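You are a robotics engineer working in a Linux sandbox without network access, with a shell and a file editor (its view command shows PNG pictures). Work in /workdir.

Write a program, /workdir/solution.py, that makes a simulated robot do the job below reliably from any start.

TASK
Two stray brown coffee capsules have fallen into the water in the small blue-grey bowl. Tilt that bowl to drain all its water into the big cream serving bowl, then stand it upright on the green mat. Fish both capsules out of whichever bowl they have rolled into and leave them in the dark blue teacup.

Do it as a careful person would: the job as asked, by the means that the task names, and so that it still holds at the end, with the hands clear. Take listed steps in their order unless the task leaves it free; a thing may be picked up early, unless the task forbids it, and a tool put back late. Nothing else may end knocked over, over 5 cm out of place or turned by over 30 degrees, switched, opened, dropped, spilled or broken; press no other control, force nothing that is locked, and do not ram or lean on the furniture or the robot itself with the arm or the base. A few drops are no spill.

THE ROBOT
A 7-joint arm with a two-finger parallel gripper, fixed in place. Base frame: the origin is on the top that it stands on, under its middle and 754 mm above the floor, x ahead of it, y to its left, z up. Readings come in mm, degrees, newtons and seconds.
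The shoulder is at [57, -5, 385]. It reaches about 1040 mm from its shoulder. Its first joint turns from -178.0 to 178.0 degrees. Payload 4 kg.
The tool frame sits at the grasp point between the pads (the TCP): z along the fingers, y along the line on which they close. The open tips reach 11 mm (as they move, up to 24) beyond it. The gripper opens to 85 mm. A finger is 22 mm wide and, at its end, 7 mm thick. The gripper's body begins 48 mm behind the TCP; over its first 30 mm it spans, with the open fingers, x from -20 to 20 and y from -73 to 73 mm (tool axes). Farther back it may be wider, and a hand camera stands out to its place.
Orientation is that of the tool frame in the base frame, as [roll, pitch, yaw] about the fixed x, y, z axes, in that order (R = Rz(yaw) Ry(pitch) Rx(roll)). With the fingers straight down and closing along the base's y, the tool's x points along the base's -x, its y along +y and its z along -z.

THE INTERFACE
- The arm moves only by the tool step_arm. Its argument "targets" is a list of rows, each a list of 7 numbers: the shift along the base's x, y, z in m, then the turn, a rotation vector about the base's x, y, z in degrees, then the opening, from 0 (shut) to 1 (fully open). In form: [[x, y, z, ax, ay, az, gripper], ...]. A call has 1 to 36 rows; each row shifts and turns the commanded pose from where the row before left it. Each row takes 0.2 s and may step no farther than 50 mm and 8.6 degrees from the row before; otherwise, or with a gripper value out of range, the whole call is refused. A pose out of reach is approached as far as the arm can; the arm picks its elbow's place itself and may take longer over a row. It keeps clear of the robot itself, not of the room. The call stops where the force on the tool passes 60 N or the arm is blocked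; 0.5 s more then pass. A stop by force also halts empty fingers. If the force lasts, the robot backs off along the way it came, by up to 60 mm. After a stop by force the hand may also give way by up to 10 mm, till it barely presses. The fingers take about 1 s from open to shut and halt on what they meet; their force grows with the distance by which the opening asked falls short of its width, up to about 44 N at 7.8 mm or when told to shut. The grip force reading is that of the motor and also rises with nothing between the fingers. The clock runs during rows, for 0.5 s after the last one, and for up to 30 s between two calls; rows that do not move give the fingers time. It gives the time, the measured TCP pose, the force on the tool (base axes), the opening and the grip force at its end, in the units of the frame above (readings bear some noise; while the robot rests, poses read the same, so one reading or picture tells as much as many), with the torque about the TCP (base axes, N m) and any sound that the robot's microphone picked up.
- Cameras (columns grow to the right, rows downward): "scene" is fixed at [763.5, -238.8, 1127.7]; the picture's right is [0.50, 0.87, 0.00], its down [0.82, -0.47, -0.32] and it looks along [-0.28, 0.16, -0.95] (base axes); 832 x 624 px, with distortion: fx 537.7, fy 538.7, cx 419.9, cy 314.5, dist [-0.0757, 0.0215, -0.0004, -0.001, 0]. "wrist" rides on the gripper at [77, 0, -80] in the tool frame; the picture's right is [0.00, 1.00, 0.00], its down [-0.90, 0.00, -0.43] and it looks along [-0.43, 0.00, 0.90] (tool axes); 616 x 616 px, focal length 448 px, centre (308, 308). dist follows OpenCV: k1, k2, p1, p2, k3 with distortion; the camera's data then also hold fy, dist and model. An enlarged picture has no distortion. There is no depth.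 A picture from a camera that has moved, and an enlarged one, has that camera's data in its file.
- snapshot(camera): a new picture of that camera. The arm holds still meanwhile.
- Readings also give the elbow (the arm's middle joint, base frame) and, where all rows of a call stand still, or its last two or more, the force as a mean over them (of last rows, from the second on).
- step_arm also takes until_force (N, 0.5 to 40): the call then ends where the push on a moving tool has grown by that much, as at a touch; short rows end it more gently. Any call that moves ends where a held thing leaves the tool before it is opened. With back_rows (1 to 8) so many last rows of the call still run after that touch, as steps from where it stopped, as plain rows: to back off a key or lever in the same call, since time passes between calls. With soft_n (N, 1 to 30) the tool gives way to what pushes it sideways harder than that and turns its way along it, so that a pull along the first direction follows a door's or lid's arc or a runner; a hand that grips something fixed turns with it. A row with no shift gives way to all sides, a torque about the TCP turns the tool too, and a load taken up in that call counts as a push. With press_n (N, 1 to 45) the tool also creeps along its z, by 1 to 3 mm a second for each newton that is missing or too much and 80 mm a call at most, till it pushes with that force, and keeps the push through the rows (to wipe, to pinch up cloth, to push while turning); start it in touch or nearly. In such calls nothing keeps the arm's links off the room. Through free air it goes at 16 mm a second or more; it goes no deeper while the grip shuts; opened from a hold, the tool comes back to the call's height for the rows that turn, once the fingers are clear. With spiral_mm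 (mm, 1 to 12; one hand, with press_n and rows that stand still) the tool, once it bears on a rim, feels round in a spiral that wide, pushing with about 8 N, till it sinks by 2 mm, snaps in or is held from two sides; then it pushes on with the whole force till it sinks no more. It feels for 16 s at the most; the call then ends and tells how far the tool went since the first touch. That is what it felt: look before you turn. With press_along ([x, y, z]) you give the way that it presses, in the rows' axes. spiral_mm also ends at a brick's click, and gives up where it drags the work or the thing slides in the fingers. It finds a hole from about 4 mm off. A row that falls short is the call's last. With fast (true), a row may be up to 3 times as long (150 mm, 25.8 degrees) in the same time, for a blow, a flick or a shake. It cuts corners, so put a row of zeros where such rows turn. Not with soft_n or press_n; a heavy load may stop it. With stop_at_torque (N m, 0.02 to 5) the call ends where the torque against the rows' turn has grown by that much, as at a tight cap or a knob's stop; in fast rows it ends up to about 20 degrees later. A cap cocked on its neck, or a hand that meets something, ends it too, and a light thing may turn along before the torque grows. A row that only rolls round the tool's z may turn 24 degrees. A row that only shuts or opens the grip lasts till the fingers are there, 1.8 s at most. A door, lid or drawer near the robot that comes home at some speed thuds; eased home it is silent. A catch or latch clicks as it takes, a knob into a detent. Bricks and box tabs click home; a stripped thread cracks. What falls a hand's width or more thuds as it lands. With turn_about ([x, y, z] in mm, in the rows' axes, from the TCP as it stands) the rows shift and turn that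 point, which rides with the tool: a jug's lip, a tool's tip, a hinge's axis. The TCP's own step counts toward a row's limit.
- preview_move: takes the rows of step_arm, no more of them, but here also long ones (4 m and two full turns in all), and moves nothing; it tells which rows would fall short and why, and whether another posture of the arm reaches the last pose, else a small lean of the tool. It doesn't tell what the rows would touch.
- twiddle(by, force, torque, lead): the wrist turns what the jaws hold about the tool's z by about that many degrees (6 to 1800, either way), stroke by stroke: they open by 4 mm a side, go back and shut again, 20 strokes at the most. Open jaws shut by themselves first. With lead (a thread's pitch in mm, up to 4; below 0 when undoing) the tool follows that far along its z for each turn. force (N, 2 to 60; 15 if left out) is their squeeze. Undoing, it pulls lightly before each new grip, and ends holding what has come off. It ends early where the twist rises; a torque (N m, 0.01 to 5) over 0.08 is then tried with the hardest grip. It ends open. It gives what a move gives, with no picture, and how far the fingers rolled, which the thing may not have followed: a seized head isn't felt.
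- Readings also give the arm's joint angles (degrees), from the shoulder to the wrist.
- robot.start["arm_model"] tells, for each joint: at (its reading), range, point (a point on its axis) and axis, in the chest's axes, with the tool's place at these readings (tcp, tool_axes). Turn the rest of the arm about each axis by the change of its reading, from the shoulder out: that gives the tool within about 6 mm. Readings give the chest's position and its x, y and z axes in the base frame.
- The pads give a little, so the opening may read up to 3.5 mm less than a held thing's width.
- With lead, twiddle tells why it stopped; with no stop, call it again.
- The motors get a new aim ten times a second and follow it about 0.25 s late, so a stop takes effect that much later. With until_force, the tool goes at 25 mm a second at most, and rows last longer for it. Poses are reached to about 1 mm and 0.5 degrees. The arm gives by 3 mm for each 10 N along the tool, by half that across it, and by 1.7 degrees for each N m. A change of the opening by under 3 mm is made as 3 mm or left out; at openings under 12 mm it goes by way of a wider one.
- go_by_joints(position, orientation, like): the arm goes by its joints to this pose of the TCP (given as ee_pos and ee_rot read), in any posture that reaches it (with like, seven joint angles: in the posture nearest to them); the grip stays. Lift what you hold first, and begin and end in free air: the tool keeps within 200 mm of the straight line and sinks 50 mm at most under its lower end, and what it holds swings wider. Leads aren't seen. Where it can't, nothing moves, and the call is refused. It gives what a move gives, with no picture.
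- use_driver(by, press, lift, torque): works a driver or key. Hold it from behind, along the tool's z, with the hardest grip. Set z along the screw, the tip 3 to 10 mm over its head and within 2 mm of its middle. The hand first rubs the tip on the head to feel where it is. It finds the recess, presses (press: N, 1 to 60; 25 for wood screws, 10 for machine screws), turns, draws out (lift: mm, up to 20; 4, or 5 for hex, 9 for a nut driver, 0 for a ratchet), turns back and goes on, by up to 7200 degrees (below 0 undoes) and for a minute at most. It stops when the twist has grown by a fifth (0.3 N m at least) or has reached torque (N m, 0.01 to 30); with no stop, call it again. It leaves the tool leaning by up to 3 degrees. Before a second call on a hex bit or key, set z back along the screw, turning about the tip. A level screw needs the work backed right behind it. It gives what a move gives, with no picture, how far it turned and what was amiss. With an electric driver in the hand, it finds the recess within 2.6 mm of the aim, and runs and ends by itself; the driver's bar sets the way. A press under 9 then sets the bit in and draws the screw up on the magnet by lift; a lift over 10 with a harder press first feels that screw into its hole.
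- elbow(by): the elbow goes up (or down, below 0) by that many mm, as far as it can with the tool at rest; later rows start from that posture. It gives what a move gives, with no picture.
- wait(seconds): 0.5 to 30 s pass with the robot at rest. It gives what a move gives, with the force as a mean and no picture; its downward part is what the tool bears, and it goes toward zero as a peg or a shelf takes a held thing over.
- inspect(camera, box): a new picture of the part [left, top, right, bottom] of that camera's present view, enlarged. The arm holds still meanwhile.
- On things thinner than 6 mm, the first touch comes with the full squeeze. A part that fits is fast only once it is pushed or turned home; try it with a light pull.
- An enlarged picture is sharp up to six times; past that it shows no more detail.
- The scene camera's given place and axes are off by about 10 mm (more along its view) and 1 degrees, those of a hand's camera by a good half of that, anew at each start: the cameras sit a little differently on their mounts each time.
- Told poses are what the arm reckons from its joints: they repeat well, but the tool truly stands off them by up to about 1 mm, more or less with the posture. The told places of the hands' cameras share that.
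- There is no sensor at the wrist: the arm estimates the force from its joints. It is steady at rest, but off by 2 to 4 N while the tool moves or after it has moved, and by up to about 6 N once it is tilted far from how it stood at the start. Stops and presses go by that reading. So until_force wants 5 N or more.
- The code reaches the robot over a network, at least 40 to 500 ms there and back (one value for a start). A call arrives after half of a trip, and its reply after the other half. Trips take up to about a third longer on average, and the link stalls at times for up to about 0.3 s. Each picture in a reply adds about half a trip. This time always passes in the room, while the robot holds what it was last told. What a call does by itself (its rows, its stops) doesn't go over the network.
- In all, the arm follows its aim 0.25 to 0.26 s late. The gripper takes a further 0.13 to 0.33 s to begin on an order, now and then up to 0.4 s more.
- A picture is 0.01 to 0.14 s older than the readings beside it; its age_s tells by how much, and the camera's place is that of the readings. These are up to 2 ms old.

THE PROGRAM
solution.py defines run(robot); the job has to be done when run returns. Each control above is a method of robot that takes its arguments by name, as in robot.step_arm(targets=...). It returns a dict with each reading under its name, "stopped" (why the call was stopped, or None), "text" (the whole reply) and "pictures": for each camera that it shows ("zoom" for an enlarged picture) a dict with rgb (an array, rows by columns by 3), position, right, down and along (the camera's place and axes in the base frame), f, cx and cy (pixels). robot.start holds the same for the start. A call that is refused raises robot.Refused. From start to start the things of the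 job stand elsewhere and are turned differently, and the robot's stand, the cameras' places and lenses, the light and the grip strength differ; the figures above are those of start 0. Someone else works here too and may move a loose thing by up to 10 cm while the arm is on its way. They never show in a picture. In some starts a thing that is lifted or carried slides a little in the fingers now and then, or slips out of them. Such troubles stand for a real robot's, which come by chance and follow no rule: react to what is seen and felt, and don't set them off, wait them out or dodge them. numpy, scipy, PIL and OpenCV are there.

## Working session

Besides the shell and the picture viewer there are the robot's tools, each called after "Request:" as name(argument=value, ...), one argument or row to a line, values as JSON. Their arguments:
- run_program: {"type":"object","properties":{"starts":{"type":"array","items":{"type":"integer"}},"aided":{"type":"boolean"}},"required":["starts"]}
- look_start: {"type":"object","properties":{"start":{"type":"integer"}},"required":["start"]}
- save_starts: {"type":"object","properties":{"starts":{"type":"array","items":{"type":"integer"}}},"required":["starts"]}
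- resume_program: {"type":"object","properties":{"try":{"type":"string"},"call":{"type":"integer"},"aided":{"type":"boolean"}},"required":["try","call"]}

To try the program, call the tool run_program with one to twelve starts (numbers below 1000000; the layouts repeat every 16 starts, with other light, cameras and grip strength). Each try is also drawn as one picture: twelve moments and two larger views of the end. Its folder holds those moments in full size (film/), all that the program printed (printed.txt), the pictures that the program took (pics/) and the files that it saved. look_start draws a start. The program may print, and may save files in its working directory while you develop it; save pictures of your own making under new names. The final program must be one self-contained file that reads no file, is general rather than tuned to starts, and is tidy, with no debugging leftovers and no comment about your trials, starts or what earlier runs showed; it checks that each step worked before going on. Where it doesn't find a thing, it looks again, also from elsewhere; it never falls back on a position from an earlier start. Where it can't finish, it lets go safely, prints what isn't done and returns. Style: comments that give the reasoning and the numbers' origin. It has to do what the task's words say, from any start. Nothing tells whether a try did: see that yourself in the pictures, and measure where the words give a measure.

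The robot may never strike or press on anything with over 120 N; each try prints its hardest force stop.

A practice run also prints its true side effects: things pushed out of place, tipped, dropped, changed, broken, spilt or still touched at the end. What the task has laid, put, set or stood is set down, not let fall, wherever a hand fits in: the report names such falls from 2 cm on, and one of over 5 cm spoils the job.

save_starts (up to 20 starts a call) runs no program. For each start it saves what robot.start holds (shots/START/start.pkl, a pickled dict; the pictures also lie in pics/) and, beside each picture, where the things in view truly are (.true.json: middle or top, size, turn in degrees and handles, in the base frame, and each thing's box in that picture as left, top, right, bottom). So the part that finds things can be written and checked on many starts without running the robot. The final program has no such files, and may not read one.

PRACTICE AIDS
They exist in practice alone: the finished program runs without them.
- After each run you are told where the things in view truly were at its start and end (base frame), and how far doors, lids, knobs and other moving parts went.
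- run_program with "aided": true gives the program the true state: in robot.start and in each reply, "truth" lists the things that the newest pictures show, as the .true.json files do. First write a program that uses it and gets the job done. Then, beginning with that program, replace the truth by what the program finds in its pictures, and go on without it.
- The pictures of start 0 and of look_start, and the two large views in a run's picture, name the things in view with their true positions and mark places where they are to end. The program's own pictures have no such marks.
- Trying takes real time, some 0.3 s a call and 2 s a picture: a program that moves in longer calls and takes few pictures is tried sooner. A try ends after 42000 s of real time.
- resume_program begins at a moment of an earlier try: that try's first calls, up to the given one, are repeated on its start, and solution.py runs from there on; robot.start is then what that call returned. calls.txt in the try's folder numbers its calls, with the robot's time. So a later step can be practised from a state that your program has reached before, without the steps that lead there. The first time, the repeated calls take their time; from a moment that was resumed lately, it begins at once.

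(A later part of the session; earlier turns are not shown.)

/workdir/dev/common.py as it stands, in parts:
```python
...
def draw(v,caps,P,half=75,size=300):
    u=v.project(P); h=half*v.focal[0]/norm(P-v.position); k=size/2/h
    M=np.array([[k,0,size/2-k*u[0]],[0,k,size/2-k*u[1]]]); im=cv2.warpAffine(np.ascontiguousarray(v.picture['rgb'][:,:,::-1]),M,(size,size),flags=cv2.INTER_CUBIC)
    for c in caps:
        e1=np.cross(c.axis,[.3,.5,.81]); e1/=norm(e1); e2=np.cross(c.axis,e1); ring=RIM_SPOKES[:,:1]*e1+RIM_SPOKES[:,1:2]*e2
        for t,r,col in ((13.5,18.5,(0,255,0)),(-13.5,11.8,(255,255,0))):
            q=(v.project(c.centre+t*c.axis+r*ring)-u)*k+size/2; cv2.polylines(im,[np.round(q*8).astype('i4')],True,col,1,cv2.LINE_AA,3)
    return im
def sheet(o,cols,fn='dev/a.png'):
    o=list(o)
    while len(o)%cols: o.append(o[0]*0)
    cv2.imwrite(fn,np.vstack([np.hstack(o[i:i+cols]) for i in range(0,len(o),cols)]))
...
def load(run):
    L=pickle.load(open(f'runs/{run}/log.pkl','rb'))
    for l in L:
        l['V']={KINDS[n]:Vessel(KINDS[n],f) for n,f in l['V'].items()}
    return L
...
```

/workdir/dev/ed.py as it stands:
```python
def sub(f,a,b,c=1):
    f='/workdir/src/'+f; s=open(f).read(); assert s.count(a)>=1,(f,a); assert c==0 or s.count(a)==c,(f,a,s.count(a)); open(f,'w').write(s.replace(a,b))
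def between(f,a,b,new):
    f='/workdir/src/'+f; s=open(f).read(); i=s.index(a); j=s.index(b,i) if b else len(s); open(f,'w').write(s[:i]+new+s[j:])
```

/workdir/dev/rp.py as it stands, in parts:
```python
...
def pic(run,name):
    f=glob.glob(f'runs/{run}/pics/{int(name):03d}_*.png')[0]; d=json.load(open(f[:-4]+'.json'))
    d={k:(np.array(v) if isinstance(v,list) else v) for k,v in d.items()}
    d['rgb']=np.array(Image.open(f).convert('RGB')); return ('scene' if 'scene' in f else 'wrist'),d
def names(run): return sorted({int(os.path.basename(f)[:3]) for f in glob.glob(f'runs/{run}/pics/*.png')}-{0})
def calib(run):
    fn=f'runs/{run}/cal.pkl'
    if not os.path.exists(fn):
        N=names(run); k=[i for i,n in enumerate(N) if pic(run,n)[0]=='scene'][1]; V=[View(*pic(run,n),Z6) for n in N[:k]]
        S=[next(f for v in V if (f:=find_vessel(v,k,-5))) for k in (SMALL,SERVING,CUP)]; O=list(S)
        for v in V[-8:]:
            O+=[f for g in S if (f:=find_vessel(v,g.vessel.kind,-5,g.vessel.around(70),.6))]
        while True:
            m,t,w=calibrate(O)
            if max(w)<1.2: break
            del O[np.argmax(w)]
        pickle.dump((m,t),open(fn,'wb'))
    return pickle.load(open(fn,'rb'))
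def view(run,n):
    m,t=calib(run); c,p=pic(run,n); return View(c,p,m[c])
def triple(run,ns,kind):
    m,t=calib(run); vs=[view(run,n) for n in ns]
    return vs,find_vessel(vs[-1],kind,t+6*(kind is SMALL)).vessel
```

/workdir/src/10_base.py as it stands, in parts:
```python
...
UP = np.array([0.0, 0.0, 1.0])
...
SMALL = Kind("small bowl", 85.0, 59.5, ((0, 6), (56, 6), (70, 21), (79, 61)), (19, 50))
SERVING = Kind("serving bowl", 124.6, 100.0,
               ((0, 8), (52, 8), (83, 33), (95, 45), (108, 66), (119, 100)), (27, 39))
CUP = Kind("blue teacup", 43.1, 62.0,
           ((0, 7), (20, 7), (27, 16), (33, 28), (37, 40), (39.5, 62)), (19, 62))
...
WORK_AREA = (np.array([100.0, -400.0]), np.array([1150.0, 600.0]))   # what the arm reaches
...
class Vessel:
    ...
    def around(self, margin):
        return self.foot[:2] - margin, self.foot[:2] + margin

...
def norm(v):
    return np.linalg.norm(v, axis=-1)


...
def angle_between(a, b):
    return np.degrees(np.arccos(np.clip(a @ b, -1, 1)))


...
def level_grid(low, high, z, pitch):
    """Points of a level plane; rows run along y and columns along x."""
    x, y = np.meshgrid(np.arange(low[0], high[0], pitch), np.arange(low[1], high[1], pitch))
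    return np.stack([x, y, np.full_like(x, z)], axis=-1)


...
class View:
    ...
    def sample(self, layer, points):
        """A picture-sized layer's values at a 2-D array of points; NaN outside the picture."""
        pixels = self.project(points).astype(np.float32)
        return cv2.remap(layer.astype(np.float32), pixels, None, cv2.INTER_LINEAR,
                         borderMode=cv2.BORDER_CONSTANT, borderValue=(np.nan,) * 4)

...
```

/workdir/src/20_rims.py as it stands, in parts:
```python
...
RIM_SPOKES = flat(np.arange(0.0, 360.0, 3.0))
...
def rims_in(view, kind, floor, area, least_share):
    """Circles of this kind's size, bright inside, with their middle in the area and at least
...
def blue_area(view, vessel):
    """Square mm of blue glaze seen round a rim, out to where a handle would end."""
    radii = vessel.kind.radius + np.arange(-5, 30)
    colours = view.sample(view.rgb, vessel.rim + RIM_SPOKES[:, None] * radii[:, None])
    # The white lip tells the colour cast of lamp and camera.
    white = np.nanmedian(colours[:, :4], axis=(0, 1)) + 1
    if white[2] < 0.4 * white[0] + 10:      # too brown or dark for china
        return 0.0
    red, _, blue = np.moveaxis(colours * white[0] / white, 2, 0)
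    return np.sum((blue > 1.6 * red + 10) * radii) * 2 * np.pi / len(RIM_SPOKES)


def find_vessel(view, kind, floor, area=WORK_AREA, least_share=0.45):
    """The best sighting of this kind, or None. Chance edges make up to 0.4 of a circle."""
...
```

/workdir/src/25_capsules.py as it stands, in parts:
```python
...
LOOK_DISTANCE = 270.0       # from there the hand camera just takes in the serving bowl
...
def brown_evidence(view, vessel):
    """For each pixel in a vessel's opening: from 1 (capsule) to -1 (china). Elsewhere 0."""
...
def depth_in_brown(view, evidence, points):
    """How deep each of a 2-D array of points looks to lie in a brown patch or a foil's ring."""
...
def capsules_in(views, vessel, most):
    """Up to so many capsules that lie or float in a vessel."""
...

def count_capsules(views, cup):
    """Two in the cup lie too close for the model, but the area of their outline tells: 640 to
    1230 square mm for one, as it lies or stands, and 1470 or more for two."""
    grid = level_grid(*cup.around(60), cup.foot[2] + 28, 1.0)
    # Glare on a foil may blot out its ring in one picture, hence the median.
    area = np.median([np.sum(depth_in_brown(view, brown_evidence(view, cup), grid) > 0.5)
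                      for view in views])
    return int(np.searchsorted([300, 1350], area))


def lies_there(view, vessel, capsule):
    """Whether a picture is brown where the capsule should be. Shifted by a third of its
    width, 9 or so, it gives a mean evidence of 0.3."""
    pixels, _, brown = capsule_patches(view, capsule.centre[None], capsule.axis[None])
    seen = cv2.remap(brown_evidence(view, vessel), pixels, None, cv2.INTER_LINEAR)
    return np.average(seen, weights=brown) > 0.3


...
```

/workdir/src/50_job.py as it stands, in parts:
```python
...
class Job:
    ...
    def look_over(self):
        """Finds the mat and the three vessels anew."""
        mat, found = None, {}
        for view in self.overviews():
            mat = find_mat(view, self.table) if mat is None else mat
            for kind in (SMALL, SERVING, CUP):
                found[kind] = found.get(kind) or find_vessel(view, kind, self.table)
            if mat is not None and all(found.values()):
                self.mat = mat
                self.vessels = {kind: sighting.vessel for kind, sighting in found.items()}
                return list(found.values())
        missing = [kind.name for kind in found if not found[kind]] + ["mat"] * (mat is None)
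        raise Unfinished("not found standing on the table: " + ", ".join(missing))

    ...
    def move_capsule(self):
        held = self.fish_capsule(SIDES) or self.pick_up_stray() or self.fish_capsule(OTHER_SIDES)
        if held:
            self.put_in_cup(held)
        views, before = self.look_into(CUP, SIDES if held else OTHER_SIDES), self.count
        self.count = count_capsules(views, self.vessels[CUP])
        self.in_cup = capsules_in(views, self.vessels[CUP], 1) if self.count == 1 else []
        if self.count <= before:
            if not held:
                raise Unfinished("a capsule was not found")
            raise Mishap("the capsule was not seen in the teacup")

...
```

View /workdir/dev/a.png

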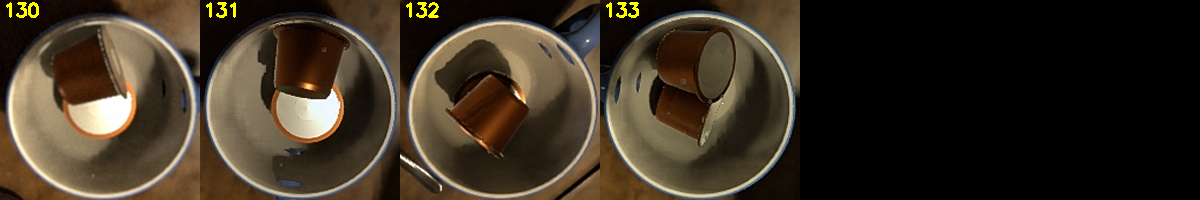

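```bash
cd /workdir && cat dev/common.py | head -40; ls -d runs/*start1[0-3][0-9] | tr '\n' ' '; cat > dev/u6.py <<'E'
# every look into the cup of the unaided runs: outline area and fitted height
exec(open('dev/rp.py').read())
from multiprocessing import Pool
def one(run):
    try:
        m,t=calib(run)
        N=names(run); sc=[n for n in N if pic(run,n)[0]=='scene']
        cup=find_vessel(view(run,sc[1]),CUP,t).vessel
    except Exception as e: return run,str(e)
    groups=[];prev=False
    for n in N:
        if n<sc[1]: continue
        c,p=pic(run,n)
        d=cup.rim-30*UP-p['position']
        ok=c=='wrist' and abs(norm(d)-LOOK_DISTANCE)<9 and angle_between(d/norm(d),p['along'])<7
        if ok and not prev: groups.append([])
        if ok: groups[-1].append(n)
        prev=ok
    out=[]
    for g in groups:
        if len(g)<3: continue
        vs,cup=triple(run,g,CUP)
        grid = level_grid(*cup.around(60), cup.foot[2] + 28, 1.0)
        A=np.median([np.sum(depth_in_brown(v, brown_evidence(v, cup), grid) > 0.5) for v in vs])
        C=capsules_in(vs,cup,1)
        out.append((g[0],int(A),[round(c.centre[2]-cup.foot[2]) for c in C]))
    return run,out
runs=[r.split('/')[1] for r in sorted(glob.glob('runs/*start1[0-3][0-9]')) if not r.startswith('runs/027')]
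cv2.setNumThreads(1)
for r in Pool(2).imap(one,runs,1): print(*r,flush=True)
E
OMP_NUM_THREADS=1 timeout 570 python3 dev/u6.py
```

```text
import glob,pickle,json,time,sys,warnings
exec(''.join(open(f).read() for f in sorted(glob.glob('/workdir/src/*.py'))))
np.set_printoptions(precision=1,suppress=True,linewidth=200)
Z6=np.zeros(6)
def load5(s):
    L={l['name']:l for l in pickle.load(open(f'runs/005_start{s}/log.pkl','rb'))}
    import os
    fn=f'dev/cal5_{s}.pkl'
    if not os.path.exists(fn):
        sv=View('scene',L['scene0']['pic'],Z6); S=[find_vessel(sv,k,-5) for k in (SMALL,SERVING,CUP)]; O=list(S)
        for i in range(8):
            v=View('wrist',L[f'v{i}']['pic'],Z6)
            O+=[f for g in S if (f:=find_vessel(v,g.vessel.kind,-5,(g.vessel.foot[:2]-70,g.vessel.foot[:2]+70),.6))]
        m,t,V,w=calibrate(O); print('cal',m,t,[v.foot for v in V.values()],w)
        pickle.dump((m,t,[V[k].foot for k in (SMALL,SERVING,CUP)]),open(fn,'wb'))
    m,t,F=pickle.load(open(fn,'rb'))
    return L,m,t,{k:Vessel(k,f) for k,f in zip((SMALL,SERVING,CUP),F)}
def draw(v,caps,P,half=75,size=300):
    u=v.project(P); h=half*v.focal[0]/norm(P-v.position); k=size/2/h
    M=np.array([[k,0,size/2-k*u[0]],[0,k,size/2-k*u[1]]]); im=cv2.warpAffine(np.ascontiguousarray(v.picture['rgb'][:,:,::-1]),M,(size,size),flags=cv2.INTER_CUBIC)
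    for c in caps:
        e1=np.cross(c.axis,[.3,.5,.81]); e1/=norm(e1); e2=np.cross(c.axis,e1); ring=RIM_SPOKES[:,:1]*e1+RIM_SPOKES[:,1:2]*e2
        for t,r,col in ((13.5,18.5,(0,255,0)),(-13.5,11.8,(255,255,0))):
            q=(v.project(c.centre+t*c.axis+r*ring)-u)*k+size/2; cv2.polylines(im,[np.round(q*8).astype('i4')],True,col,1,cv2.LINE_AA,3)
    return im
def sheet(o,cols,fn='dev/a.png'):
    o=list(o)
    while len(o)%cols: o.append(o[0]*0)
    cv2.imwrite(fn,np.vstack([np.hstack(o[i:i+cols]) for i in range(0,len(o),cols)]))
KINDS={k.name:k for k in (SMALL,SERVING,CUP)}
def load(run):
    L=pickle.load(open(f'runs/{run}/log.pkl','rb'))
    for l in L:
        l['V']={KINDS[n]:Vessel(KINDS[n],f) for n,f in l['V'].items()}
    return L
def vw(l,m=None): return View(l['cam'],l['pic'],(m or l['mounts'])[l['cam']])
def true(l,name): return [(np.array(x['centre']),x['tilt']) for x in l['truth'] or [] if x['name'].startswith(name) and 'centre' in x]
runs/019_start100 runs/019_start101 runs/019_start102 runs/019_start103 runs/019_start104 runs/019_start105 runs/020_start103 runs/021_start106 runs/021_start107 runs/021_start108 runs/021_start109 runs/021_start110 runs/021_start111 runs/022_start107 runs/023_start107 runs/024_start107 runs/025_start112 runs/025_start113 runs/025_start114 runs/025_start115 runs/025_start116 runs/025_start117 runs/026_start117 runs/027_start114 runs/027_start117 runs/028_start118 runs/028_start119 runs/028_start120 runs/028_start121 runs/028_start122 runs/028_start123 runs/029_start124 runs/029_start125 runs/029_start126 runs/029_start127 runs/029_start128 runs/029_start129 runs/030_start130 runs/030_start131 runs/030_start132 runs/030_start133 019_start100 'NoneType' object has no attribute 'vessel'
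019_start101 [(117, 792, [22]), (156, 1881, [38])]
019_start102 [(117, 646, [23]), (182, 1818, [46])]
019_start103 [(117, 693, [24]), (152, 638, [24])]
019_start104 [(117, 736, [22]), (158, 1785, [43])]
019_start105 [(116, 801, [24]), (181, 2098, [38])]
020_start103 [(179, 1661, [42])]
021_start106 [(120, 698, [24]), (159, 1866, [25])]
021_start107 [(148, 1533, [48])]
021_start108 [(119, 1092, [25]), (159, 2460, [39])]
021_start109 [(116, 700, [24]), (154, 1852, [26])]
021_start110 [(117, 1021, [25]), (156, 2298, [41])]
021_start111 [(116, 715, [23]), (164, 1770, [47])]
022_start107 list index out of range
023_start107 list index out of range
024_start107 []
025_start112 [(119, 756, [22]), (159, 1861, [45])]
025_start113 [(120, 756, [22]), (169, 1950, [36])]
025_start114 [(132, 715, [22]), (173, 1716, [40])]
025_start115 [(120, 719, [22]), (162, 1565, [43])]
025_start116 [(135, 1044, [21]), (183, 1663, [50]), (242, 1628, [47])]
025_start117 [(139, 956, [25]), (179, 2140, [41])]
026_start117 list index out of range
028_start118 [(129, 727, [22]), (177, 1811, [46])]
028_start119 [(119, 695, [22]), (168, 1404, [42])]
028_start120 [(122, 661, [22]), (163, 1892, [42])]
028_start121 [(120, 1138, [19]), (161, 2249, [42])]
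028_start122 [(120, 677, [22]), (162, 1606, [35])]
028_start123 [(121, 702, [22]), (163, 1836, [40])]
029_start124 [(120, 17, [19]), (170, 1992, [47])]
029_start125 [(118, 1122, [21]), (159, 1566, [51])]
029_start126 [(120, 1071, [20]), (161, 1649, [49])]
029_start127 [(120, 715, [22]), (161, 2178, [38])]
029_start128 [(128, 1148, [20]), (176, 1707, [48])]
029_start129 [(120, 661, [22]), (161, 2051, [38])]
030_start130 [(130, 1066, [20]), (170, 1598, [49])]
030_start131 [(120, 1076, [25]), (161, 1982, [46])]
030_start132 [(131, 1077, [20]), (172, 1273, [49]), (231, 1265, [49])]
030_start133 [(126, 817, [22]), (175, 1633, [34])]
```

```bash
cd /workdir && cat > dev/u7.py <<'E'
exec(open('dev/rp.py').read())
o=[]
for run,n0 in (('029_start124',120),('028_start118',177),('030_start130',170)):
    N=[n for n in names(run) if n>=n0][:3]
    vs,cup=triple(run,N,CUP)
    grid = level_grid(*cup.around(60), cup.foot[2] + 28, 1.0)
    print(run,N,cup.foot,[int(np.sum(depth_in_brown(v, brown_evidence(v, cup), grid) > 0.5)) for v in vs], calib(run))
    C=capsules_in(vs,cup,1)
    for v in vs: o.append(draw(v,C,cup.foot+30*UP,50,250))
    for v in vs:
        e=brown_evidence(v,cup); v.picture=dict(v.picture,rgb=np.repeat((127+127*e).astype('u1')[...,None],3,2)); o.append(draw(v,[],cup.foot+30*UP,50,250))
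sheet(o,6)
E
python3 dev/u7.py; ls runs/029_start124/pics | grep png | tr '\n' ' '
```

```text
029_start124 [120, 124, 127] [494.1 335.3  -1.7] [0, 17, 2582] ({'wrist': array([-6.4,  0.7, -8.2, -0.5, -0.1, -0.3]), 'scene': array([-0.6, -1. , -4.7, -0.3, -0.3, -0.5])}, np.float64(-1.6531885932505817))
028_start118 [177, 181, 184] [709.7 294.1  -9.8] [1811, 460, 1862] ({'wrist': array([ 3.8,  1.3, -2.2, -0.5, -0.5,  0. ]), 'scene': array([ 2.3,  5.2, -5.7,  0.1, -0.6, -0.8])}, np.float64(-9.811128322767738))
030_start130 [170, 174, 177] [779.  186.1  -3.7] [1094, 1598, 1710] ({'wrist': array([-2.4,  3.4,  0.1,  0.2, -0.4, -0.1]), 'scene': array([  7.2,   1.7, -13.1,   0.2,  -0.5,   0.3])}, np.float64(-3.7414258187623854))
000_scene.png 000_wrist.png 003_scene.png 007_wrist.png 011_wrist.png 014_wrist.png 018_wrist.png 022_wrist.png 025_wrist.png 029_wrist.png 033_wrist.png 035_scene.png 039_wrist.png 046_scene.png 047_wrist.png 050_scene.png 051_wrist.png 068_scene.png 069_wrist.png 073_scene.png 074_wrist.png 084_scene.png 087_wrist.png 091_wrist.png 094_wrist.png 099_wrist.png 101_wrist.png 109_wrist.png 120_wrist.png 124_wrist.png 127_wrist.png 131_wrist.png 134_wrist.png 137_wrist.png 141_wrist.png 144_wrist.png 147_wrist.png 159_wrist.png 170_wrist.png 174_wrist.png 177_wrist.png 182_scene.png 
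```

View /workdir/dev/a.png

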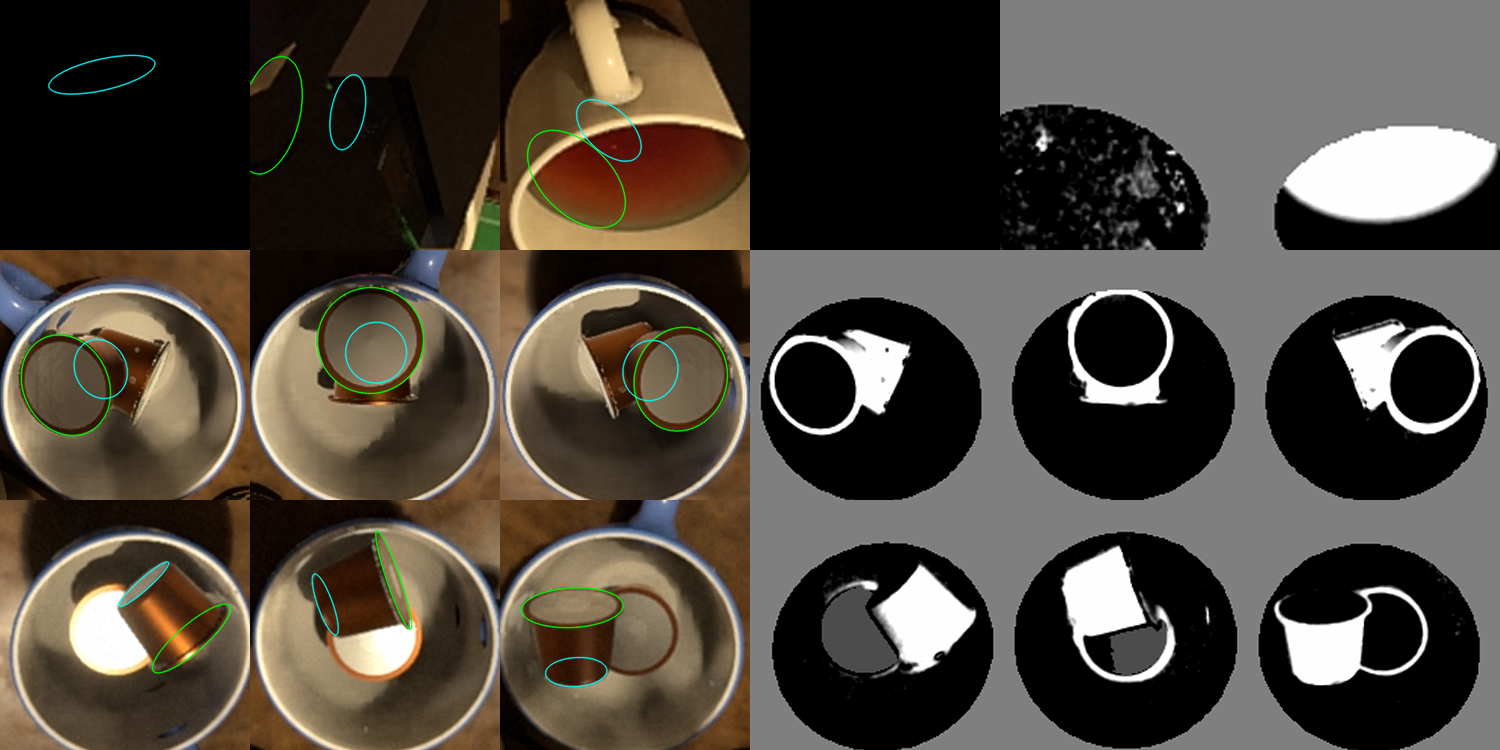

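```bash
cd /workdir && cat > dev/u8.py <<'E'
# all cup-sized rims in all pictures: blue area of the right one and of the others
exec(open('dev/rp.py').read())
from multiprocessing import Pool
warnings.simplefilter('ignore')
def one(run):
    m,t=calib(run); N=names(run)
    W=[n for n in N if pic(run,n)[0]=='wrist']
    p=view(run,W[-2]); 
    g=p.position+p.axes[:,2]*LOOK_DISTANCE
    cup=find_vessel(p,CUP,t,(g[:2]-70,g[:2]+70)).vessel
    out=[]
    for n in N:
        v=view(run,n)
        for s in rims_in(v,CUP,t,WORK_AREA,.45):
            d=s.vessel.rim-v.position
            out.append(dict(run=run,n=n,cam=v.camera,foot=s.vessel.foot,right=norm(s.vessel.foot-cup.foot)<25,share=s.share,blue=blue_area(v,s.vessel),slant=angle_between(d/norm(d),-UP),dist=norm(d)))
    return out
runs=[r.split('/')[1] for p in ('019','021','025','028','029','030') for r in sorted(glob.glob(f'runs/{p}*'))]
cv2.setNumThreads(1)
pickle.dump(sum(Pool(2).map(one,runs,1),[]),open('dev/cups.pkl','wb'))
E
OMP_NUM_THREADS=1 timeout 570 python3 dev/u8.py; python3 - <<'E'
import pickle,numpy as np
R=pickle.load(open('/workdir/dev/cups.pkl','rb'))
for cam in ('scene','wrist'):
    a=[r['blue'] for r in R if r['cam']==cam and r['right']]; b=[r['blue'] for r in R if r['cam']==cam and not r['right']]
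    print(cam,len(a),np.percentile(a,[0,1,5,25,50]).round(),len(b),np.percentile(b,[50,90,99,100]).round())
for r in R:
    if not r['right'] and r['blue']>20: print(r['run'],r['n'],r['cam'],r['foot'].round(),round(r['share'],2),round(r['blue']),round(r['slant']),round(r['dist']))
E
```

```text
multiprocessing.pool.RemoteTraceback: 
"""
Traceback (most recent call last):
  File "/workdir/dev/u8.py", line 10, in one
    cup=find_vessel(p,CUP,t,(g[:2]-70,g[:2]+70)).vessel
        ^^^^^^^^^^^^^^^^^^^^^^^^^^^^^^^^^^^^^^^^^^^^^^^
AttributeError: 'NoneType' object has no attribute 'vessel'
"""

The above exception was the direct cause of the following exception:

Traceback (most recent call last):
  File "/workdir/dev/u8.py", line 20, in <module>
    pickle.dump(sum(Pool(2).map(one,runs,1),[]),open('dev/cups.pkl','wb'))
                    ~~~~~~~~~~~^^^^^^^^^^^^
AttributeError: 'NoneType' object has no attribute 'vessel'
Traceback (most recent call last):
  File "<stdin>", line 2, in <module>
FileNotFoundError: [Errno 2] No such file or directory: '/workdir/dev/cups.pkl'
```

```bash
cd /workdir && ls runs/019_start100/pics | grep png | tr '\n' ' '; python3 - <<'E'
s=open('dev/u8.py').read()
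s=s.replace("""    W=[n for n in N if pic(run,n)[0]=='wrist']
    p=view(run,W[-2]); 
    g=p.position+p.axes[:,2]*LOOK_DISTANCE
    cup=find_vessel(p,CUP,t,(g[:2]-70,g[:2]+70)).vessel
""","""    k=[i for i,n in enumerate(N) if pic(run,n)[0]=='scene'][1]
    p=view(run,N[k-3])
    g=p.position+p.axes[:,2]*280
    cup=rims_in(p,CUP,t,(g[:2]-70,g[:2]+70),.45)[0].vessel
    print(run,cup.foot,flush=True)
""")
open('dev/u8.py','w').write(s)
E
cat > dev/u9.py <<'E'
import pickle,numpy as np
R=pickle.load(open('/workdir/dev/cups.pkl','rb'))
for cam in ('scene','wrist'):
    a=[r['blue'] for r in R if r['cam']==cam and r['right']]; b=[r['blue'] for r in R if r['cam']==cam and not r['right']]
    print(cam,len(a),np.percentile(a,[0,1,5,25,50]).round(),len(b),np.percentile(b,[50,90,99,100]).round())
for r in R:
    if (r['blue']>20 if not r['right'] else r['blue']<45): print('RIGHT' if r['right'] else 'wrong',r['run'],r['n'],r['cam'],r['foot'].round(),round(r['share'],2),round(r['blue']),round(r['slant']),round(r['dist']))
E
OMP_NUM_THREADS=1 timeout 570 python3 dev/u8.py | tr '\n' ' '; python3 dev/u9.py
```

```text
000_scene.png 000_wrist.png 003_scene.png 007_wrist.png 010_wrist.png 014_wrist.png 018_wrist.png 021_wrist.png 025_wrist.png 028_wrist.png 032_wrist.png 035_wrist.png 039_wrist.png 042_wrist.png 045_scene.png 049_wrist.png 052_wrist.png 056_wrist.png 060_wrist.png 067_scene.png 068_wrist.png 071_scene.png 072_wrist.png 089_scene.png 090_wrist.png 094_scene.png 095_wrist.png 105_scene.png 108_wrist.png 112_wrist.png 115_wrist.png 119_wrist.png 122_wrist.png 126_wrist.png 129_wrist.png 132_wrist.png 140_wrist.png 149_wrist.png 152_wrist.png 155_wrist.png 159_wrist.png 162_wrist.png 165_wrist.png 169_wrist.png 171_wrist.png 178_wrist.png 186_wrist.png 190_wrist.png 193_wrist.png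 197_scene.png 200_wrist.png 203_wrist.png 206_wrist.png 019_start101 [801.5 198.3  -2.2] 019_start100 [749.2 250.5  -5.8] 019_start102 [710.6 295.1  -9.5] 019_start103 [840.4 100.   -3.8] 019_start104 [767.1 260.   -1.7] 019_start105 [848.8 244.3  -3.2] 021_start106 [804.3 295.4  -7.4] 021_start107 [788.8 185.8  -0.5] 021_start108 [741.7 246.3  -8.5] 021_start109 [778.2 208.4  -9.1] 021_start110 [790.8 191.6  -4.4] 021_start111 [779.5 168.7  -5.7] 025_start112 [823.9  79.4  -0.7] 025_start113 [764.8 133.4  -8.9] 025_start114 [779.1 184.9  -8.1] 025_start115 [774.4 181.5  -2.3] 025_start116 [748.2 250.6  -7.4] 025_start117 [801.2 199.5  -8.3] 028_start118 [709.7 294.3  -9.8] 028_start119 [840.4  99.7  -1.2] 028_start120 [767.4 259.7  -8.9] 028_start121 [849.6 244.9  -1. ] 028_start122 [804.3 295.9  -2.9] 028_start123 [788.5 186.3  -8. ] 029_start124 [741.5 246.5  -1.7] 029_start125 [777.6 208.4  -4.5] 029_start126 [792.5 191.3 -10.6] 029_start127 [779.8 169.1  -9.3] 029_start128 [823.6  79.5  -9.1] 029_start129 [763.7 133.2  -6.7] 030_start130 [778.7 185.6  -3.7] 030_start131 [774.2 182.5  -0.9] 030_start133 [802.3 197.7  -2.4] 030_start132 [748.4 251.9  -8.4] scene 270 [  0.   0.   0. 125. 176.] 842 [   0.    0.    0. 1742.]
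wrist 510 [  0.   0. 155. 288. 382.] 505 [  0.   4. 388. 707.]
RIGHT 019_start100 3 scene [750. 251.  -6.] 1.0 0 21 1153
RIGHT 019_start100 45 scene [750. 251.  -6.] 1.0 0 21 1153
RIGHT 019_start100 67 scene [750. 251.  -6.] 1.0 0 21 1153
RIGHT 019_start100 94 scene [751. 251.  -6.] 1.0 0 21 1153
RIGHT 019_start100 105 scene [750. 251.  -6.] 1.0 0 21 1153
RIGHT 019_start100 197 scene [750. 251.  -6.] 1.0 0 21 1153
wrong 019_start101 18 wrist [800. 312.  -2.] 0.64 152 40 593
wrong 019_start101 25 wrist [799. 320.  -2.] 0.61 132 35 325
wrong 019_start101 29 wrist [800. 332.  -2.] 0.63 30 21 488
wrong 019_start101 33 wrist [799. 324.  -2.] 0.68 84 31 622
RIGHT 019_start101 87 wrist [801. 200.  -2.] 0.57 0 48 394
RIGHT 019_start101 128 wrist [801. 200.  -2.] 0.53 0 48 395
wrong 019_start102 26 wrist [730. 392.  -9.] 0.61 54 29 306
wrong 019_start102 108 wrist [607. 257.  -9.] 0.47 109 34 278
wrong 019_start102 117 wrist [738. 406.  -9.] 0.57 49 10 228
wrong 019_start102 124 wrist [460. 378.  -9.] 0.8 390 57 409
wrong 019_start102 182 wrist [460. 378.  -9.] 0.71 220 57 407
wrong 019_start102 188 wrist [738. 406.  -9.] 0.58 52 10 225
wrong 019_start103 18 wrist [819. 213.  -4.] 0.59 111 39 580
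wrong 019_start103 25 wrist [818. 224.  -4.] 0.61 59 30 304
RIGHT 019_start104 127 wrist [767. 262.  -2.] 0.45 0 50 413
wrong 019_start104 137 wrist [704.  54.  -2.] 0.46 40 28 167
RIGHT 019_start105 49 scene [849. 244.  -3.] 0.94 38 18 1135
wrong 019_start105 49 scene [537. 350.  -3.] 0.61 430 21 1156
RIGHT 019_start105 67 scene [849. 244.  -3.] 0.92 0 18 1135
wrong 019_start105 67 scene [536. 351.  -3.] 0.58 1742 21 1156
RIGHT 019_start105 87 wrist [849. 245.  -3.] 0.51 0 52 400
RIGHT 019_start105 126 wrist [849. 245.  -3.] 0.48 0 52 399
wrong 021_start106 27 wrist [774. 401.  -7.] 0.6 29 30 305
RIGHT 021_start107 50 scene [789. 186.  -1.] 0.83 0 17 1128
RIGHT 021_start107 68 scene [789. 186.  -1.] 0.82 0 17 1128
RIGHT 021_start107 87 wrist [789. 187.  -1.] 0.46 0 50 391
wrong 021_start107 107 wrist [672. 140.  -1.] 0.45 57 35 273
RIGHT 021_start107 126 wrist [788. 187.  -1.] 0.48 0 50 393
wrong 021_start108 29 wrist [767. 343.  -8.] 0.63 26 20 486
RIGHT 021_start109 48 scene [778. 209.  -9.] 1.0 0 5 1041
RIGHT 021_start109 66 scene [778. 209.  -9.] 1.0 0 5 1041
wrong 021_start109 96 wrist [723.  -3.  -9.] 0.46 26 18 150
RIGHT 021_start110 134 wrist [792. 192.  -4.] 0.57 0 49 398
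RIGHT 021_start111 87 wrist [780. 171.  -6.] 0.63 0 49 376
RIGHT 021_start111 127 wrist [779. 170.  -6.] 0.66 0 48 372
wrong 025_start112 18 wrist [816. 199.  -1.] 0.58 59 38 562
wrong 025_start114 30 wrist [817. 290.  -8.] 0.68 22 16 478
RIGHT 025_start114 51 scene [780. 185.  -8.] 1.0 37 1 1106
RIGHT 025_start114 69 scene [780. 184.  -8.] 1.0 31 1 1106
RIGHT 025_start115 50 scene [775. 183.  -2.] 0.61 0 18 1108
RIGHT 025_start115 68 scene [775. 183.  -2.] 0.66 0 18 1108
RIGHT 025_start116 70 scene [748. 251.  -7.] 1.0 21 10 1044
RIGHT 025_start116 87 scene [748. 251.  -7.] 0.97 16 10 1044
wrong 025_start116 226 wrist [500. 379.  -7.] 0.51 707 50 357
RIGHT 025_start116 239 wrist [746. 250.  -7.] 0.62 0 49 390
wrong 025_start117 18 wrist [800. 317.  -8.] 0.62 127 37 574
wrong 025_start117 33 wrist [797. 327.  -8.] 0.68 51 30 611
RIGHT 025_start117 106 wrist [801. 200.  -8.] 0.54 0 47 384
wrong 028_start118 26 wrist [727. 389. -10.] 0.59 33 33 321
wrong 028_start118 129 wrist [737. 405. -10.] 0.6 56 11 227
wrong 028_start118 135 wrist [459. 378. -10.] 0.71 544 57 411
wrong 028_start118 177 wrist [460. 377. -10.] 0.76 617 57 411
wrong 028_start118 184 wrist [737. 405. -10.] 0.57 52 11 227
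wrong 028_start119 18 wrist [818. 212.  -1.] 0.6 107 40 585
wrong 028_start119 86 wrist [820. 189.  -1.] 0.47 78 57 479
wrong 028_start120 48 scene [654. 215.  -9.] 0.5 63 26 1164
RIGHT 028_start121 50 scene [849. 245.  -1.] 1.0 15 6 1086
RIGHT 028_start121 68 scene [849. 245.  -1.] 1.0 0 6 1086
RIGHT 028_start123 50 scene [789. 187.  -8.] 0.8 0 23 1198
RIGHT 028_start123 68 scene [788. 187.  -8.] 0.75 0 23 1198
wrong 029_start124 29 wrist [765. 343.  -2.] 0.62 23 21 486
RIGHT 029_start124 50 scene [742. 247.  -2.] 0.88 0 11 1071
RIGHT 029_start124 68 scene [742. 247.  -2.] 0.88 0 11 1071
wrong 029_start124 127 wrist [494. 335.  -2.] 0.84 479 56 412
wrong 029_start124 170 wrist [494. 335.  -2.] 0.86 558 56 413
wrong 029_start125 25 wrist [771. 315.  -4.] 0.61 38 30 304
RIGHT 029_start125 49 scene [777. 209.  -4.] 0.73 0 20 1084
RIGHT 029_start125 67 scene [777. 209.  -4.] 0.69 0 20 1084
RIGHT 029_start125 87 wrist [777. 210.  -4.] 0.57 0 50 406
RIGHT 029_start125 136 wrist [777. 210.  -4.] 0.58 0 50 405
wrong 029_start126 25 wrist [794. 303. -11.] 0.62 33 31 314
RIGHT 029_start126 87 wrist [793. 191. -11.] 0.47 0 50 397
RIGHT 029_start127 50 scene [779. 169.  -9.] 0.52 0 25 1144
RIGHT 029_start127 68 scene [779. 169.  -9.] 0.49 0 25 1144
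wrong 029_start127 99 wrist [695. -24.  -9.] 0.47 90 11 170
RIGHT 029_start127 130 wrist [778. 171.  -9.] 0.46 0 46 393
wrong 029_start128 18 wrist [815. 198.  -9.] 0.6 69 39 584
RIGHT 029_start128 141 wrist [823.  81.  -9.] 0.46 0 39 352
wrong 030_start130 26 wrist [806. 283.  -4.] 0.6 37 33 311
RIGHT 030_start130 50 scene [779. 186.  -4.] 1.0 0 9 1094
RIGHT 030_start130 68 scene [779. 186.  -4.] 1.0 0 9 1094
wrong 030_start130 177 wrist [540. 305.  -4.] 0.46 342 57 404
RIGHT 030_start132 68 scene [749. 252.  -8.] 0.73 15 7 1075
RIGHT 030_start132 228 wrist [747. 252.  -8.] 0.58 0 50 378
wrong 030_start133 18 wrist [801. 313.  -2.] 0.6 161 40 581
wrong 030_start133 28 wrist [801. 331.  -2.] 0.62 30 22 483
wrong 030_start133 32 wrist [799. 323.  -2.] 0.66 84 31 614
RIGHT 030_start133 85 wrist [803. 199.  -2.] 0.68 0 48 385
RIGHT 030_start133 136 wrist [802. 198.  -2.] 0.61 0 48 385
```

```bash
cd /workdir && cat > dev/u10.py <<'E'
exec(open('dev/rp.py').read())
warnings.simplefilter('ignore')
R=pickle.load(open('dev/cups.pkl','rb')); o=[]
for run,n,right in (('019_start100',3,1),('025_start116',87,1),('025_start116',3,1),('030_start132',3,1),('029_start124',127,0),('028_start118',177,0),('025_start116',226,0),('030_start130',177,0),('019_start105',67,0),('030_start133',18,0),('019_start102',108,0),('029_start127',99,0)):
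    r=max((r for r in R if r['run']==run and r['n']==n and r['right']==right),key=lambda r:r['blue'])
    v=view(run,n); ves=Vessel(CUP,r['foot'])
    radii = CUP.radius + np.arange(-5, 30)
    colours = v.sample(v.rgb, ves.rim + RIM_SPOKES[:, None] * radii[:, None])
    white = np.nanmedian(colours[:, :4], axis=(0, 1)) + 1
    print(run,n,right,white,round(r['blue']),r['share'])
    o.append(draw(v,[],ves.rim,90,240))
    red,_,blue=np.moveaxis(v.rgb*white[0]/white,2,0); rgb=v.picture['rgb'].copy(); rgb[blue>1.6*red+10]=(255,0,255)
    v.picture=dict(v.picture,rgb=rgb); o.append(draw(v,[],ves.rim,90,240))
sheet(o,6)
E
python3 dev/u10.py
```

```text
019_start100 3 1 [222.3 196.7 161.6] 0 1.0
025_start116 87 1 [72.2 58.9 44.9] 16 0.975
025_start116 3 1 [193.  169.3 133.5] 139 0.9166666666666666
030_start132 3 1 [186.1 170.  134.1] 138 1.0
029_start124 127 0 [176.4 139.1  94.6] 479 0.8416666666666667
028_start118 177 0 [207.6 183.7 133.3] 617 0.7583333333333333
025_start116 226 0 [103.9  87.   54.5] 707 0.5083333333333333
030_start130 177 0 [103.7  81.8  52.5] 342 0.4583333333333333
019_start105 67 0 [69.3 57.1 38.5] 1742 0.5833333333333334
030_start133 18 0 [153.4 134.   92.5] 161 0.6
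019_start102 108 0 [79.6 62.5 44.8] 109 0.475
029_start127 99 0 [189.2 165.8 111.7] 90 0.475
```

View /workdir/dev/a.png

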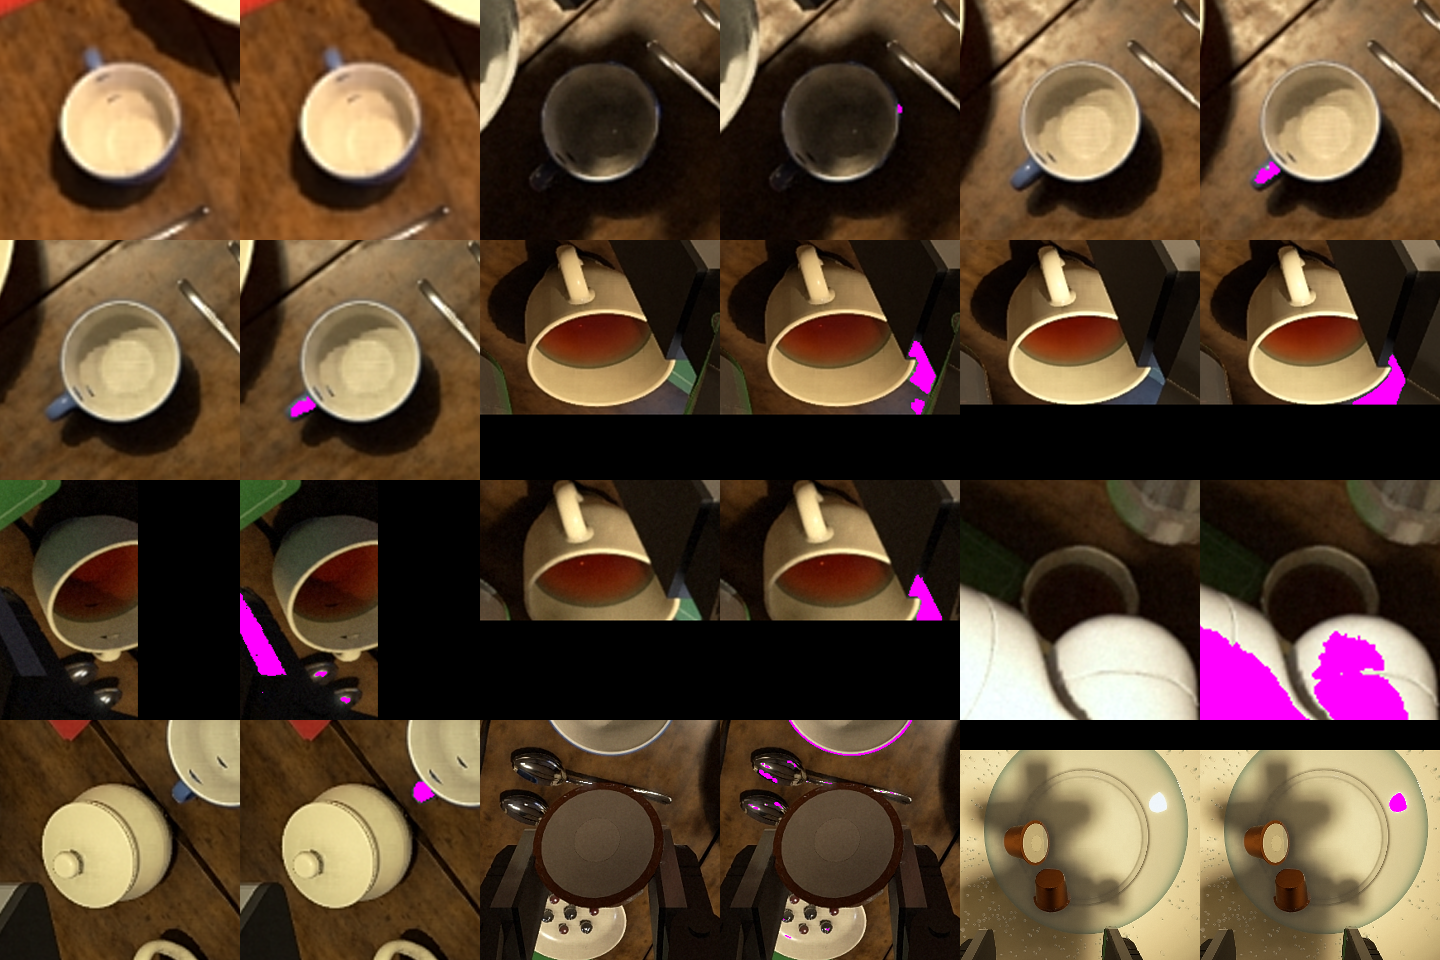

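```bash
cd /workdir && python3 - <<'E'
import pickle,numpy as np,glob,os
R=pickle.load(open('/workdir/dev/cups.pkl','rb'))
ok=[r for r in R if r['right'] and r['blue']>30]
print('right, slant>42:',[(r['run'][-3:],r['n'],round(r['slant']),round(r['dist'])) for r in ok if r['slant']>42])
print('right in close looks, max slant',max(r['slant'] for r in ok if r['dist']<262))
print('right, first scene pic shares',np.sort([r['share'] for r in R if r['right'] and r['n']==3]).round(2))
print('right, wrist far shares',np.percentile([r['share'] for r in ok if r['cam']=='wrist' and r['dist']>420 and r['slant']<45],[0,5,25,50]).round(2))
print('wrong left:',[(r['run'][-3:],r['n'],round(r['share'],2)) for r in R if not r['right'] and r['blue']>30 and r['slant']<45 and r['share']>0.65])
E
cat dev/ed.py; grep -n "find_vessel" src/*.py
```

```text
right, slant>42: [('100', 126, 49, 386), ('100', 159, 49, 387), ('102', 88, 52, 425), ('102', 128, 52, 426), ('102', 152, 52, 425), ('102', 164, 59, 320), ('103', 87, 50, 411), ('103', 134, 51, 411), ('105', 21, 44, 491), ('106', 89, 52, 424), ('106', 137, 52, 425), ('108', 88, 53, 437), ('108', 100, 59, 330), ('108', 129, 53, 435), ('109', 86, 51, 391), ('109', 126, 51, 389), ('110', 87, 49, 397), ('112', 85, 49, 385), ('112', 129, 49, 384), ('113', 87, 53, 437), ('113', 131, 53, 438), ('115', 87, 50, 401), ('115', 130, 50, 399), ('116', 151, 48, 402), ('116', 194, 48, 401), ('116', 235, 44, 395), ('118', 88, 52, 426), ('118', 139, 52, 424), ('119', 86, 51, 411), ('119', 130, 51, 411), ('121', 21, 45, 502), ('122', 89, 53, 427), ('122', 137, 52, 426), ('124', 87, 52, 438), ('124', 131, 52, 439), ('128', 86, 49, 395), ('128', 144, 49, 394), ('129', 87, 54, 435), ('129', 137, 54, 435), ('131', 87, 50, 403), ('131', 137, 50, 403), ('132', 105, 49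, 388), ('132', 141, 48, 386), ('132', 183, 48, 386), ('132', 224, 45, 380)]
right in close looks, max slant 25.407063247116483
right, first scene pic shares [0.92 0.98 1.   1.   1.   1.   1.   1.   1.   1.   1.   1.   1.   1.
 1.   1.   1.   1.   1.   1.   1.   1.   1.   1.   1.   1.   1.   1.
 1.   1.   1.   1.   1.   1.  ]
right, wrist far shares [0.63 0.8  0.99 1.  ]
wrong left: [('101', 33, 0.68), ('117', 33, 0.68), ('133', 32, 0.66)]
def sub(f,a,b,c=1):
    f='/workdir/src/'+f; s=open(f).read(); assert s.count(a)>=1,(f,a); assert c==0 or s.count(a)==c,(f,a,s.count(a)); open(f,'w').write(s.replace(a,b))
def between(f,a,b,new):
    f='/workdir/src/'+f; s=open(f).read(); i=s.index(a); j=s.index(b,i) if b else len(s); open(f,'w').write(s[:i]+new+s[j:])
src/20_rims.py:97:def find_vessel(view, kind, floor, area=WORK_AREA, least_share=0.45):
src/50_job.py:85:                found[kind] = found.get(kind) or find_vessel(view, kind, self.table)
src/50_job.py:105:                    if found := find_vessel(view, kind, self.table, vessel.around(70), 0.6):
src/50_job.py:123:        found = find_vessel(view, kind, floor, old.around(110))
```

```bash
cd /workdir && python3 - <<'E'
exec(open('dev/ed.py').read())
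between('25_capsules.py','def count_capsules','def lies_there','''def cup_contents(views, cup):
    """How many capsules lie in the cup, and a list with the capsule if it is just one.

    Two lie too close for the model, but the area of their outline tells: one alone gives 640
    to 1230 square mm, as it lies or stands. Where one hides the other, its height tells: alone
    its middle comes to rest within 26 of the foot, and on top of the other at over 40.
    """
    grid = level_grid(*cup.around(60), cup.foot[2] + 28, 1.0)
    # Glare on a foil may blot out its ring in one picture, hence the median.
    area = np.median([np.sum(depth_in_brown(view, brown_evidence(view, cup), grid) > 0.5)
                      for view in views])
    count = int(np.searchsorted([300, 1350], area))
    seen = capsules_in(views, cup, 1) if count == 1 else []
    if seen and seen[0].centre[2] > cup.foot[2] + 35:
        return 2, []
    return count, seen


''')
sub('50_job.py','''        self.count = count_capsules(views, self.vessels[CUP])
        self.in_cup = capsules_in(views, self.vessels[CUP], 1) if self.count == 1 else []
''','''        self.count, self.in_cup = cup_contents(views, self.vessels[CUP])
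''')
sub('20_rims.py','''    radii = vessel.kind.radius + np.arange(-5, 30)
''','''    sight = view.position - vessel.rim
    if angle_between(sight / norm(sight), UP) > 45:     # more of its background than of it
        return 0.0
    radii = vessel.kind.radius + np.arange(-5, 30)
''')
sub('50_job.py','''            for kind in (SMALL, SERVING, CUP):
                found[kind] = found.get(kind) or find_vessel(view, kind, self.table)
''','''            # The sugar bowl's lid makes up to 0.7 of the cup's rim, and may stand by its handle.
            for kind, share in ((SMALL, 0.45), (SERVING, 0.45), (CUP, 0.75)):
                if not found.get(kind):
                    found[kind] = find_vessel(view, kind, self.table, WORK_AREA, share)
''')
sub('20_rims.py','def find_vessel(view, kind, floor, area=WORK_AREA, least_share=0.45):','def find_vessel(view, kind, floor, area, least_share=0.45):')
s=open('dev/common.py').read()
if '__defaults__' not in s:
    s=s.replace("Z6=np.zeros(6)","Z6=np.zeros(6); find_vessel.__defaults__=(WORK_AREA,.45)"); open('dev/common.py','w').write(s)
s=open('dev/u6.py').read()
s=s.replace("out.append((g[0],int(A),[round(c.centre[2]-cup.foot[2]) for c in C]))","out.append((g[0],cup_contents(vs,cup)[0]))").replace("        C=capsules_in(vs,cup,1)\n","")
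open('dev/u6b.py','w').write(s)
E
OMP_NUM_THREADS=1 timeout 570 python3 dev/u6b.py; cat runs/027_start8/printed.txt | head -40; sed -n 28,60p runs/027_start8/calls.txt; ls runs/027_start8 runs/027_start8/film
```

```text
019_start100 'NoneType' object has no attribute 'vessel'
019_start101 [(117, 1), (156, 2)]
019_start102 [(117, 1), (182, 2)]
019_start103 [(117, 1), (152, 1)]
019_start104 [(117, 1), (158, 2)]
019_start105 [(116, 1), (181, 2)]
020_start103 [(179, 2)]
021_start106 [(120, 1), (159, 2)]
021_start107 [(148, 2)]
021_start108 [(119, 1), (159, 2)]
021_start109 [(116, 1), (154, 2)]
021_start110 [(117, 1), (156, 2)]
021_start111 [(116, 1), (164, 2)]
022_start107 list index out of range
023_start107 list index out of range
024_start107 []
025_start112 [(119, 1), (159, 2)]
025_start113 [(120, 1), (169, 2)]
025_start114 [(132, 1), (173, 2)]
025_start115 [(120, 1), (162, 2)]
025_start116 [(135, 1), (183, 2), (242, 2)]
025_start117 [(139, 1), (179, 2)]
026_start117 list index out of range
028_start118 [(129, 1), (177, 2)]
028_start119 [(119, 1), (168, 2)]
028_start120 [(122, 1), (163, 2)]
028_start121 [(120, 1), (161, 2)]
028_start122 [(120, 1), (162, 2)]
028_start123 [(121, 1), (163, 2)]
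029_start124 [(120, 1), (170, 2)]
029_start125 [(118, 1), (159, 2)]
029_start126 [(120, 1), (161, 2)]
029_start127 [(120, 1), (161, 2)]
029_start128 [(128, 1), (176, 2)]
029_start129 [(120, 1), (161, 2)]
030_start130 [(130, 1), (170, 2)]
030_start131 [(120, 1), (161, 2)]
030_start132 [(131, 1), (172, 2), (231, 2)]
030_start133 [(126, 1), (175, 2)]
28 47.9 s go_by_joints
29 47.9 s snapshot
30 53.9 s step_arm
31 55.1 s step_arm
32 55.1 s snapshot
33 59.4 s step_arm
34 61.0 s step_arm
35 62.7 s step_arm
36 65.3 s step_arm
37 65.3 s snapshot
38 65.4 s snapshot
39 71.2 s step_arm
40 71.3 s snapshot
41 71.4 s snapshot
42 73.7 s step_arm
43 76.1 s step_arm
44 79.2 s step_arm
45 82.4 s step_arm
46 85.3 s step_arm
47 89.0 s step_arm
48 92.4 s step_arm
49 95.6 s wait
50 97.5 s step_arm
51 99.7 s step_arm
52 101.5 s step_arm
53 101.5 s snapshot
54 101.6 s snapshot
55 106.0 s step_arm
56 110.1 s step_arm
57 110.2 s snapshot
58 110.3 s snapshot
59 113.0 s step_arm
60 116.0 s step_arm
runs/027_start8:
calls.txt
film
film.png
log.pkl
log.txt
pics
printed.txt
solution.py

runs/027_start8/film:
00_0s.png
01_16s.png
02_41s.png
03_54s.png
04_71s.png
05_85s.png
06_110s.png
07_124s.png
08_154s.png
09_181s.png
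10_228s.png
11_252s.png
```

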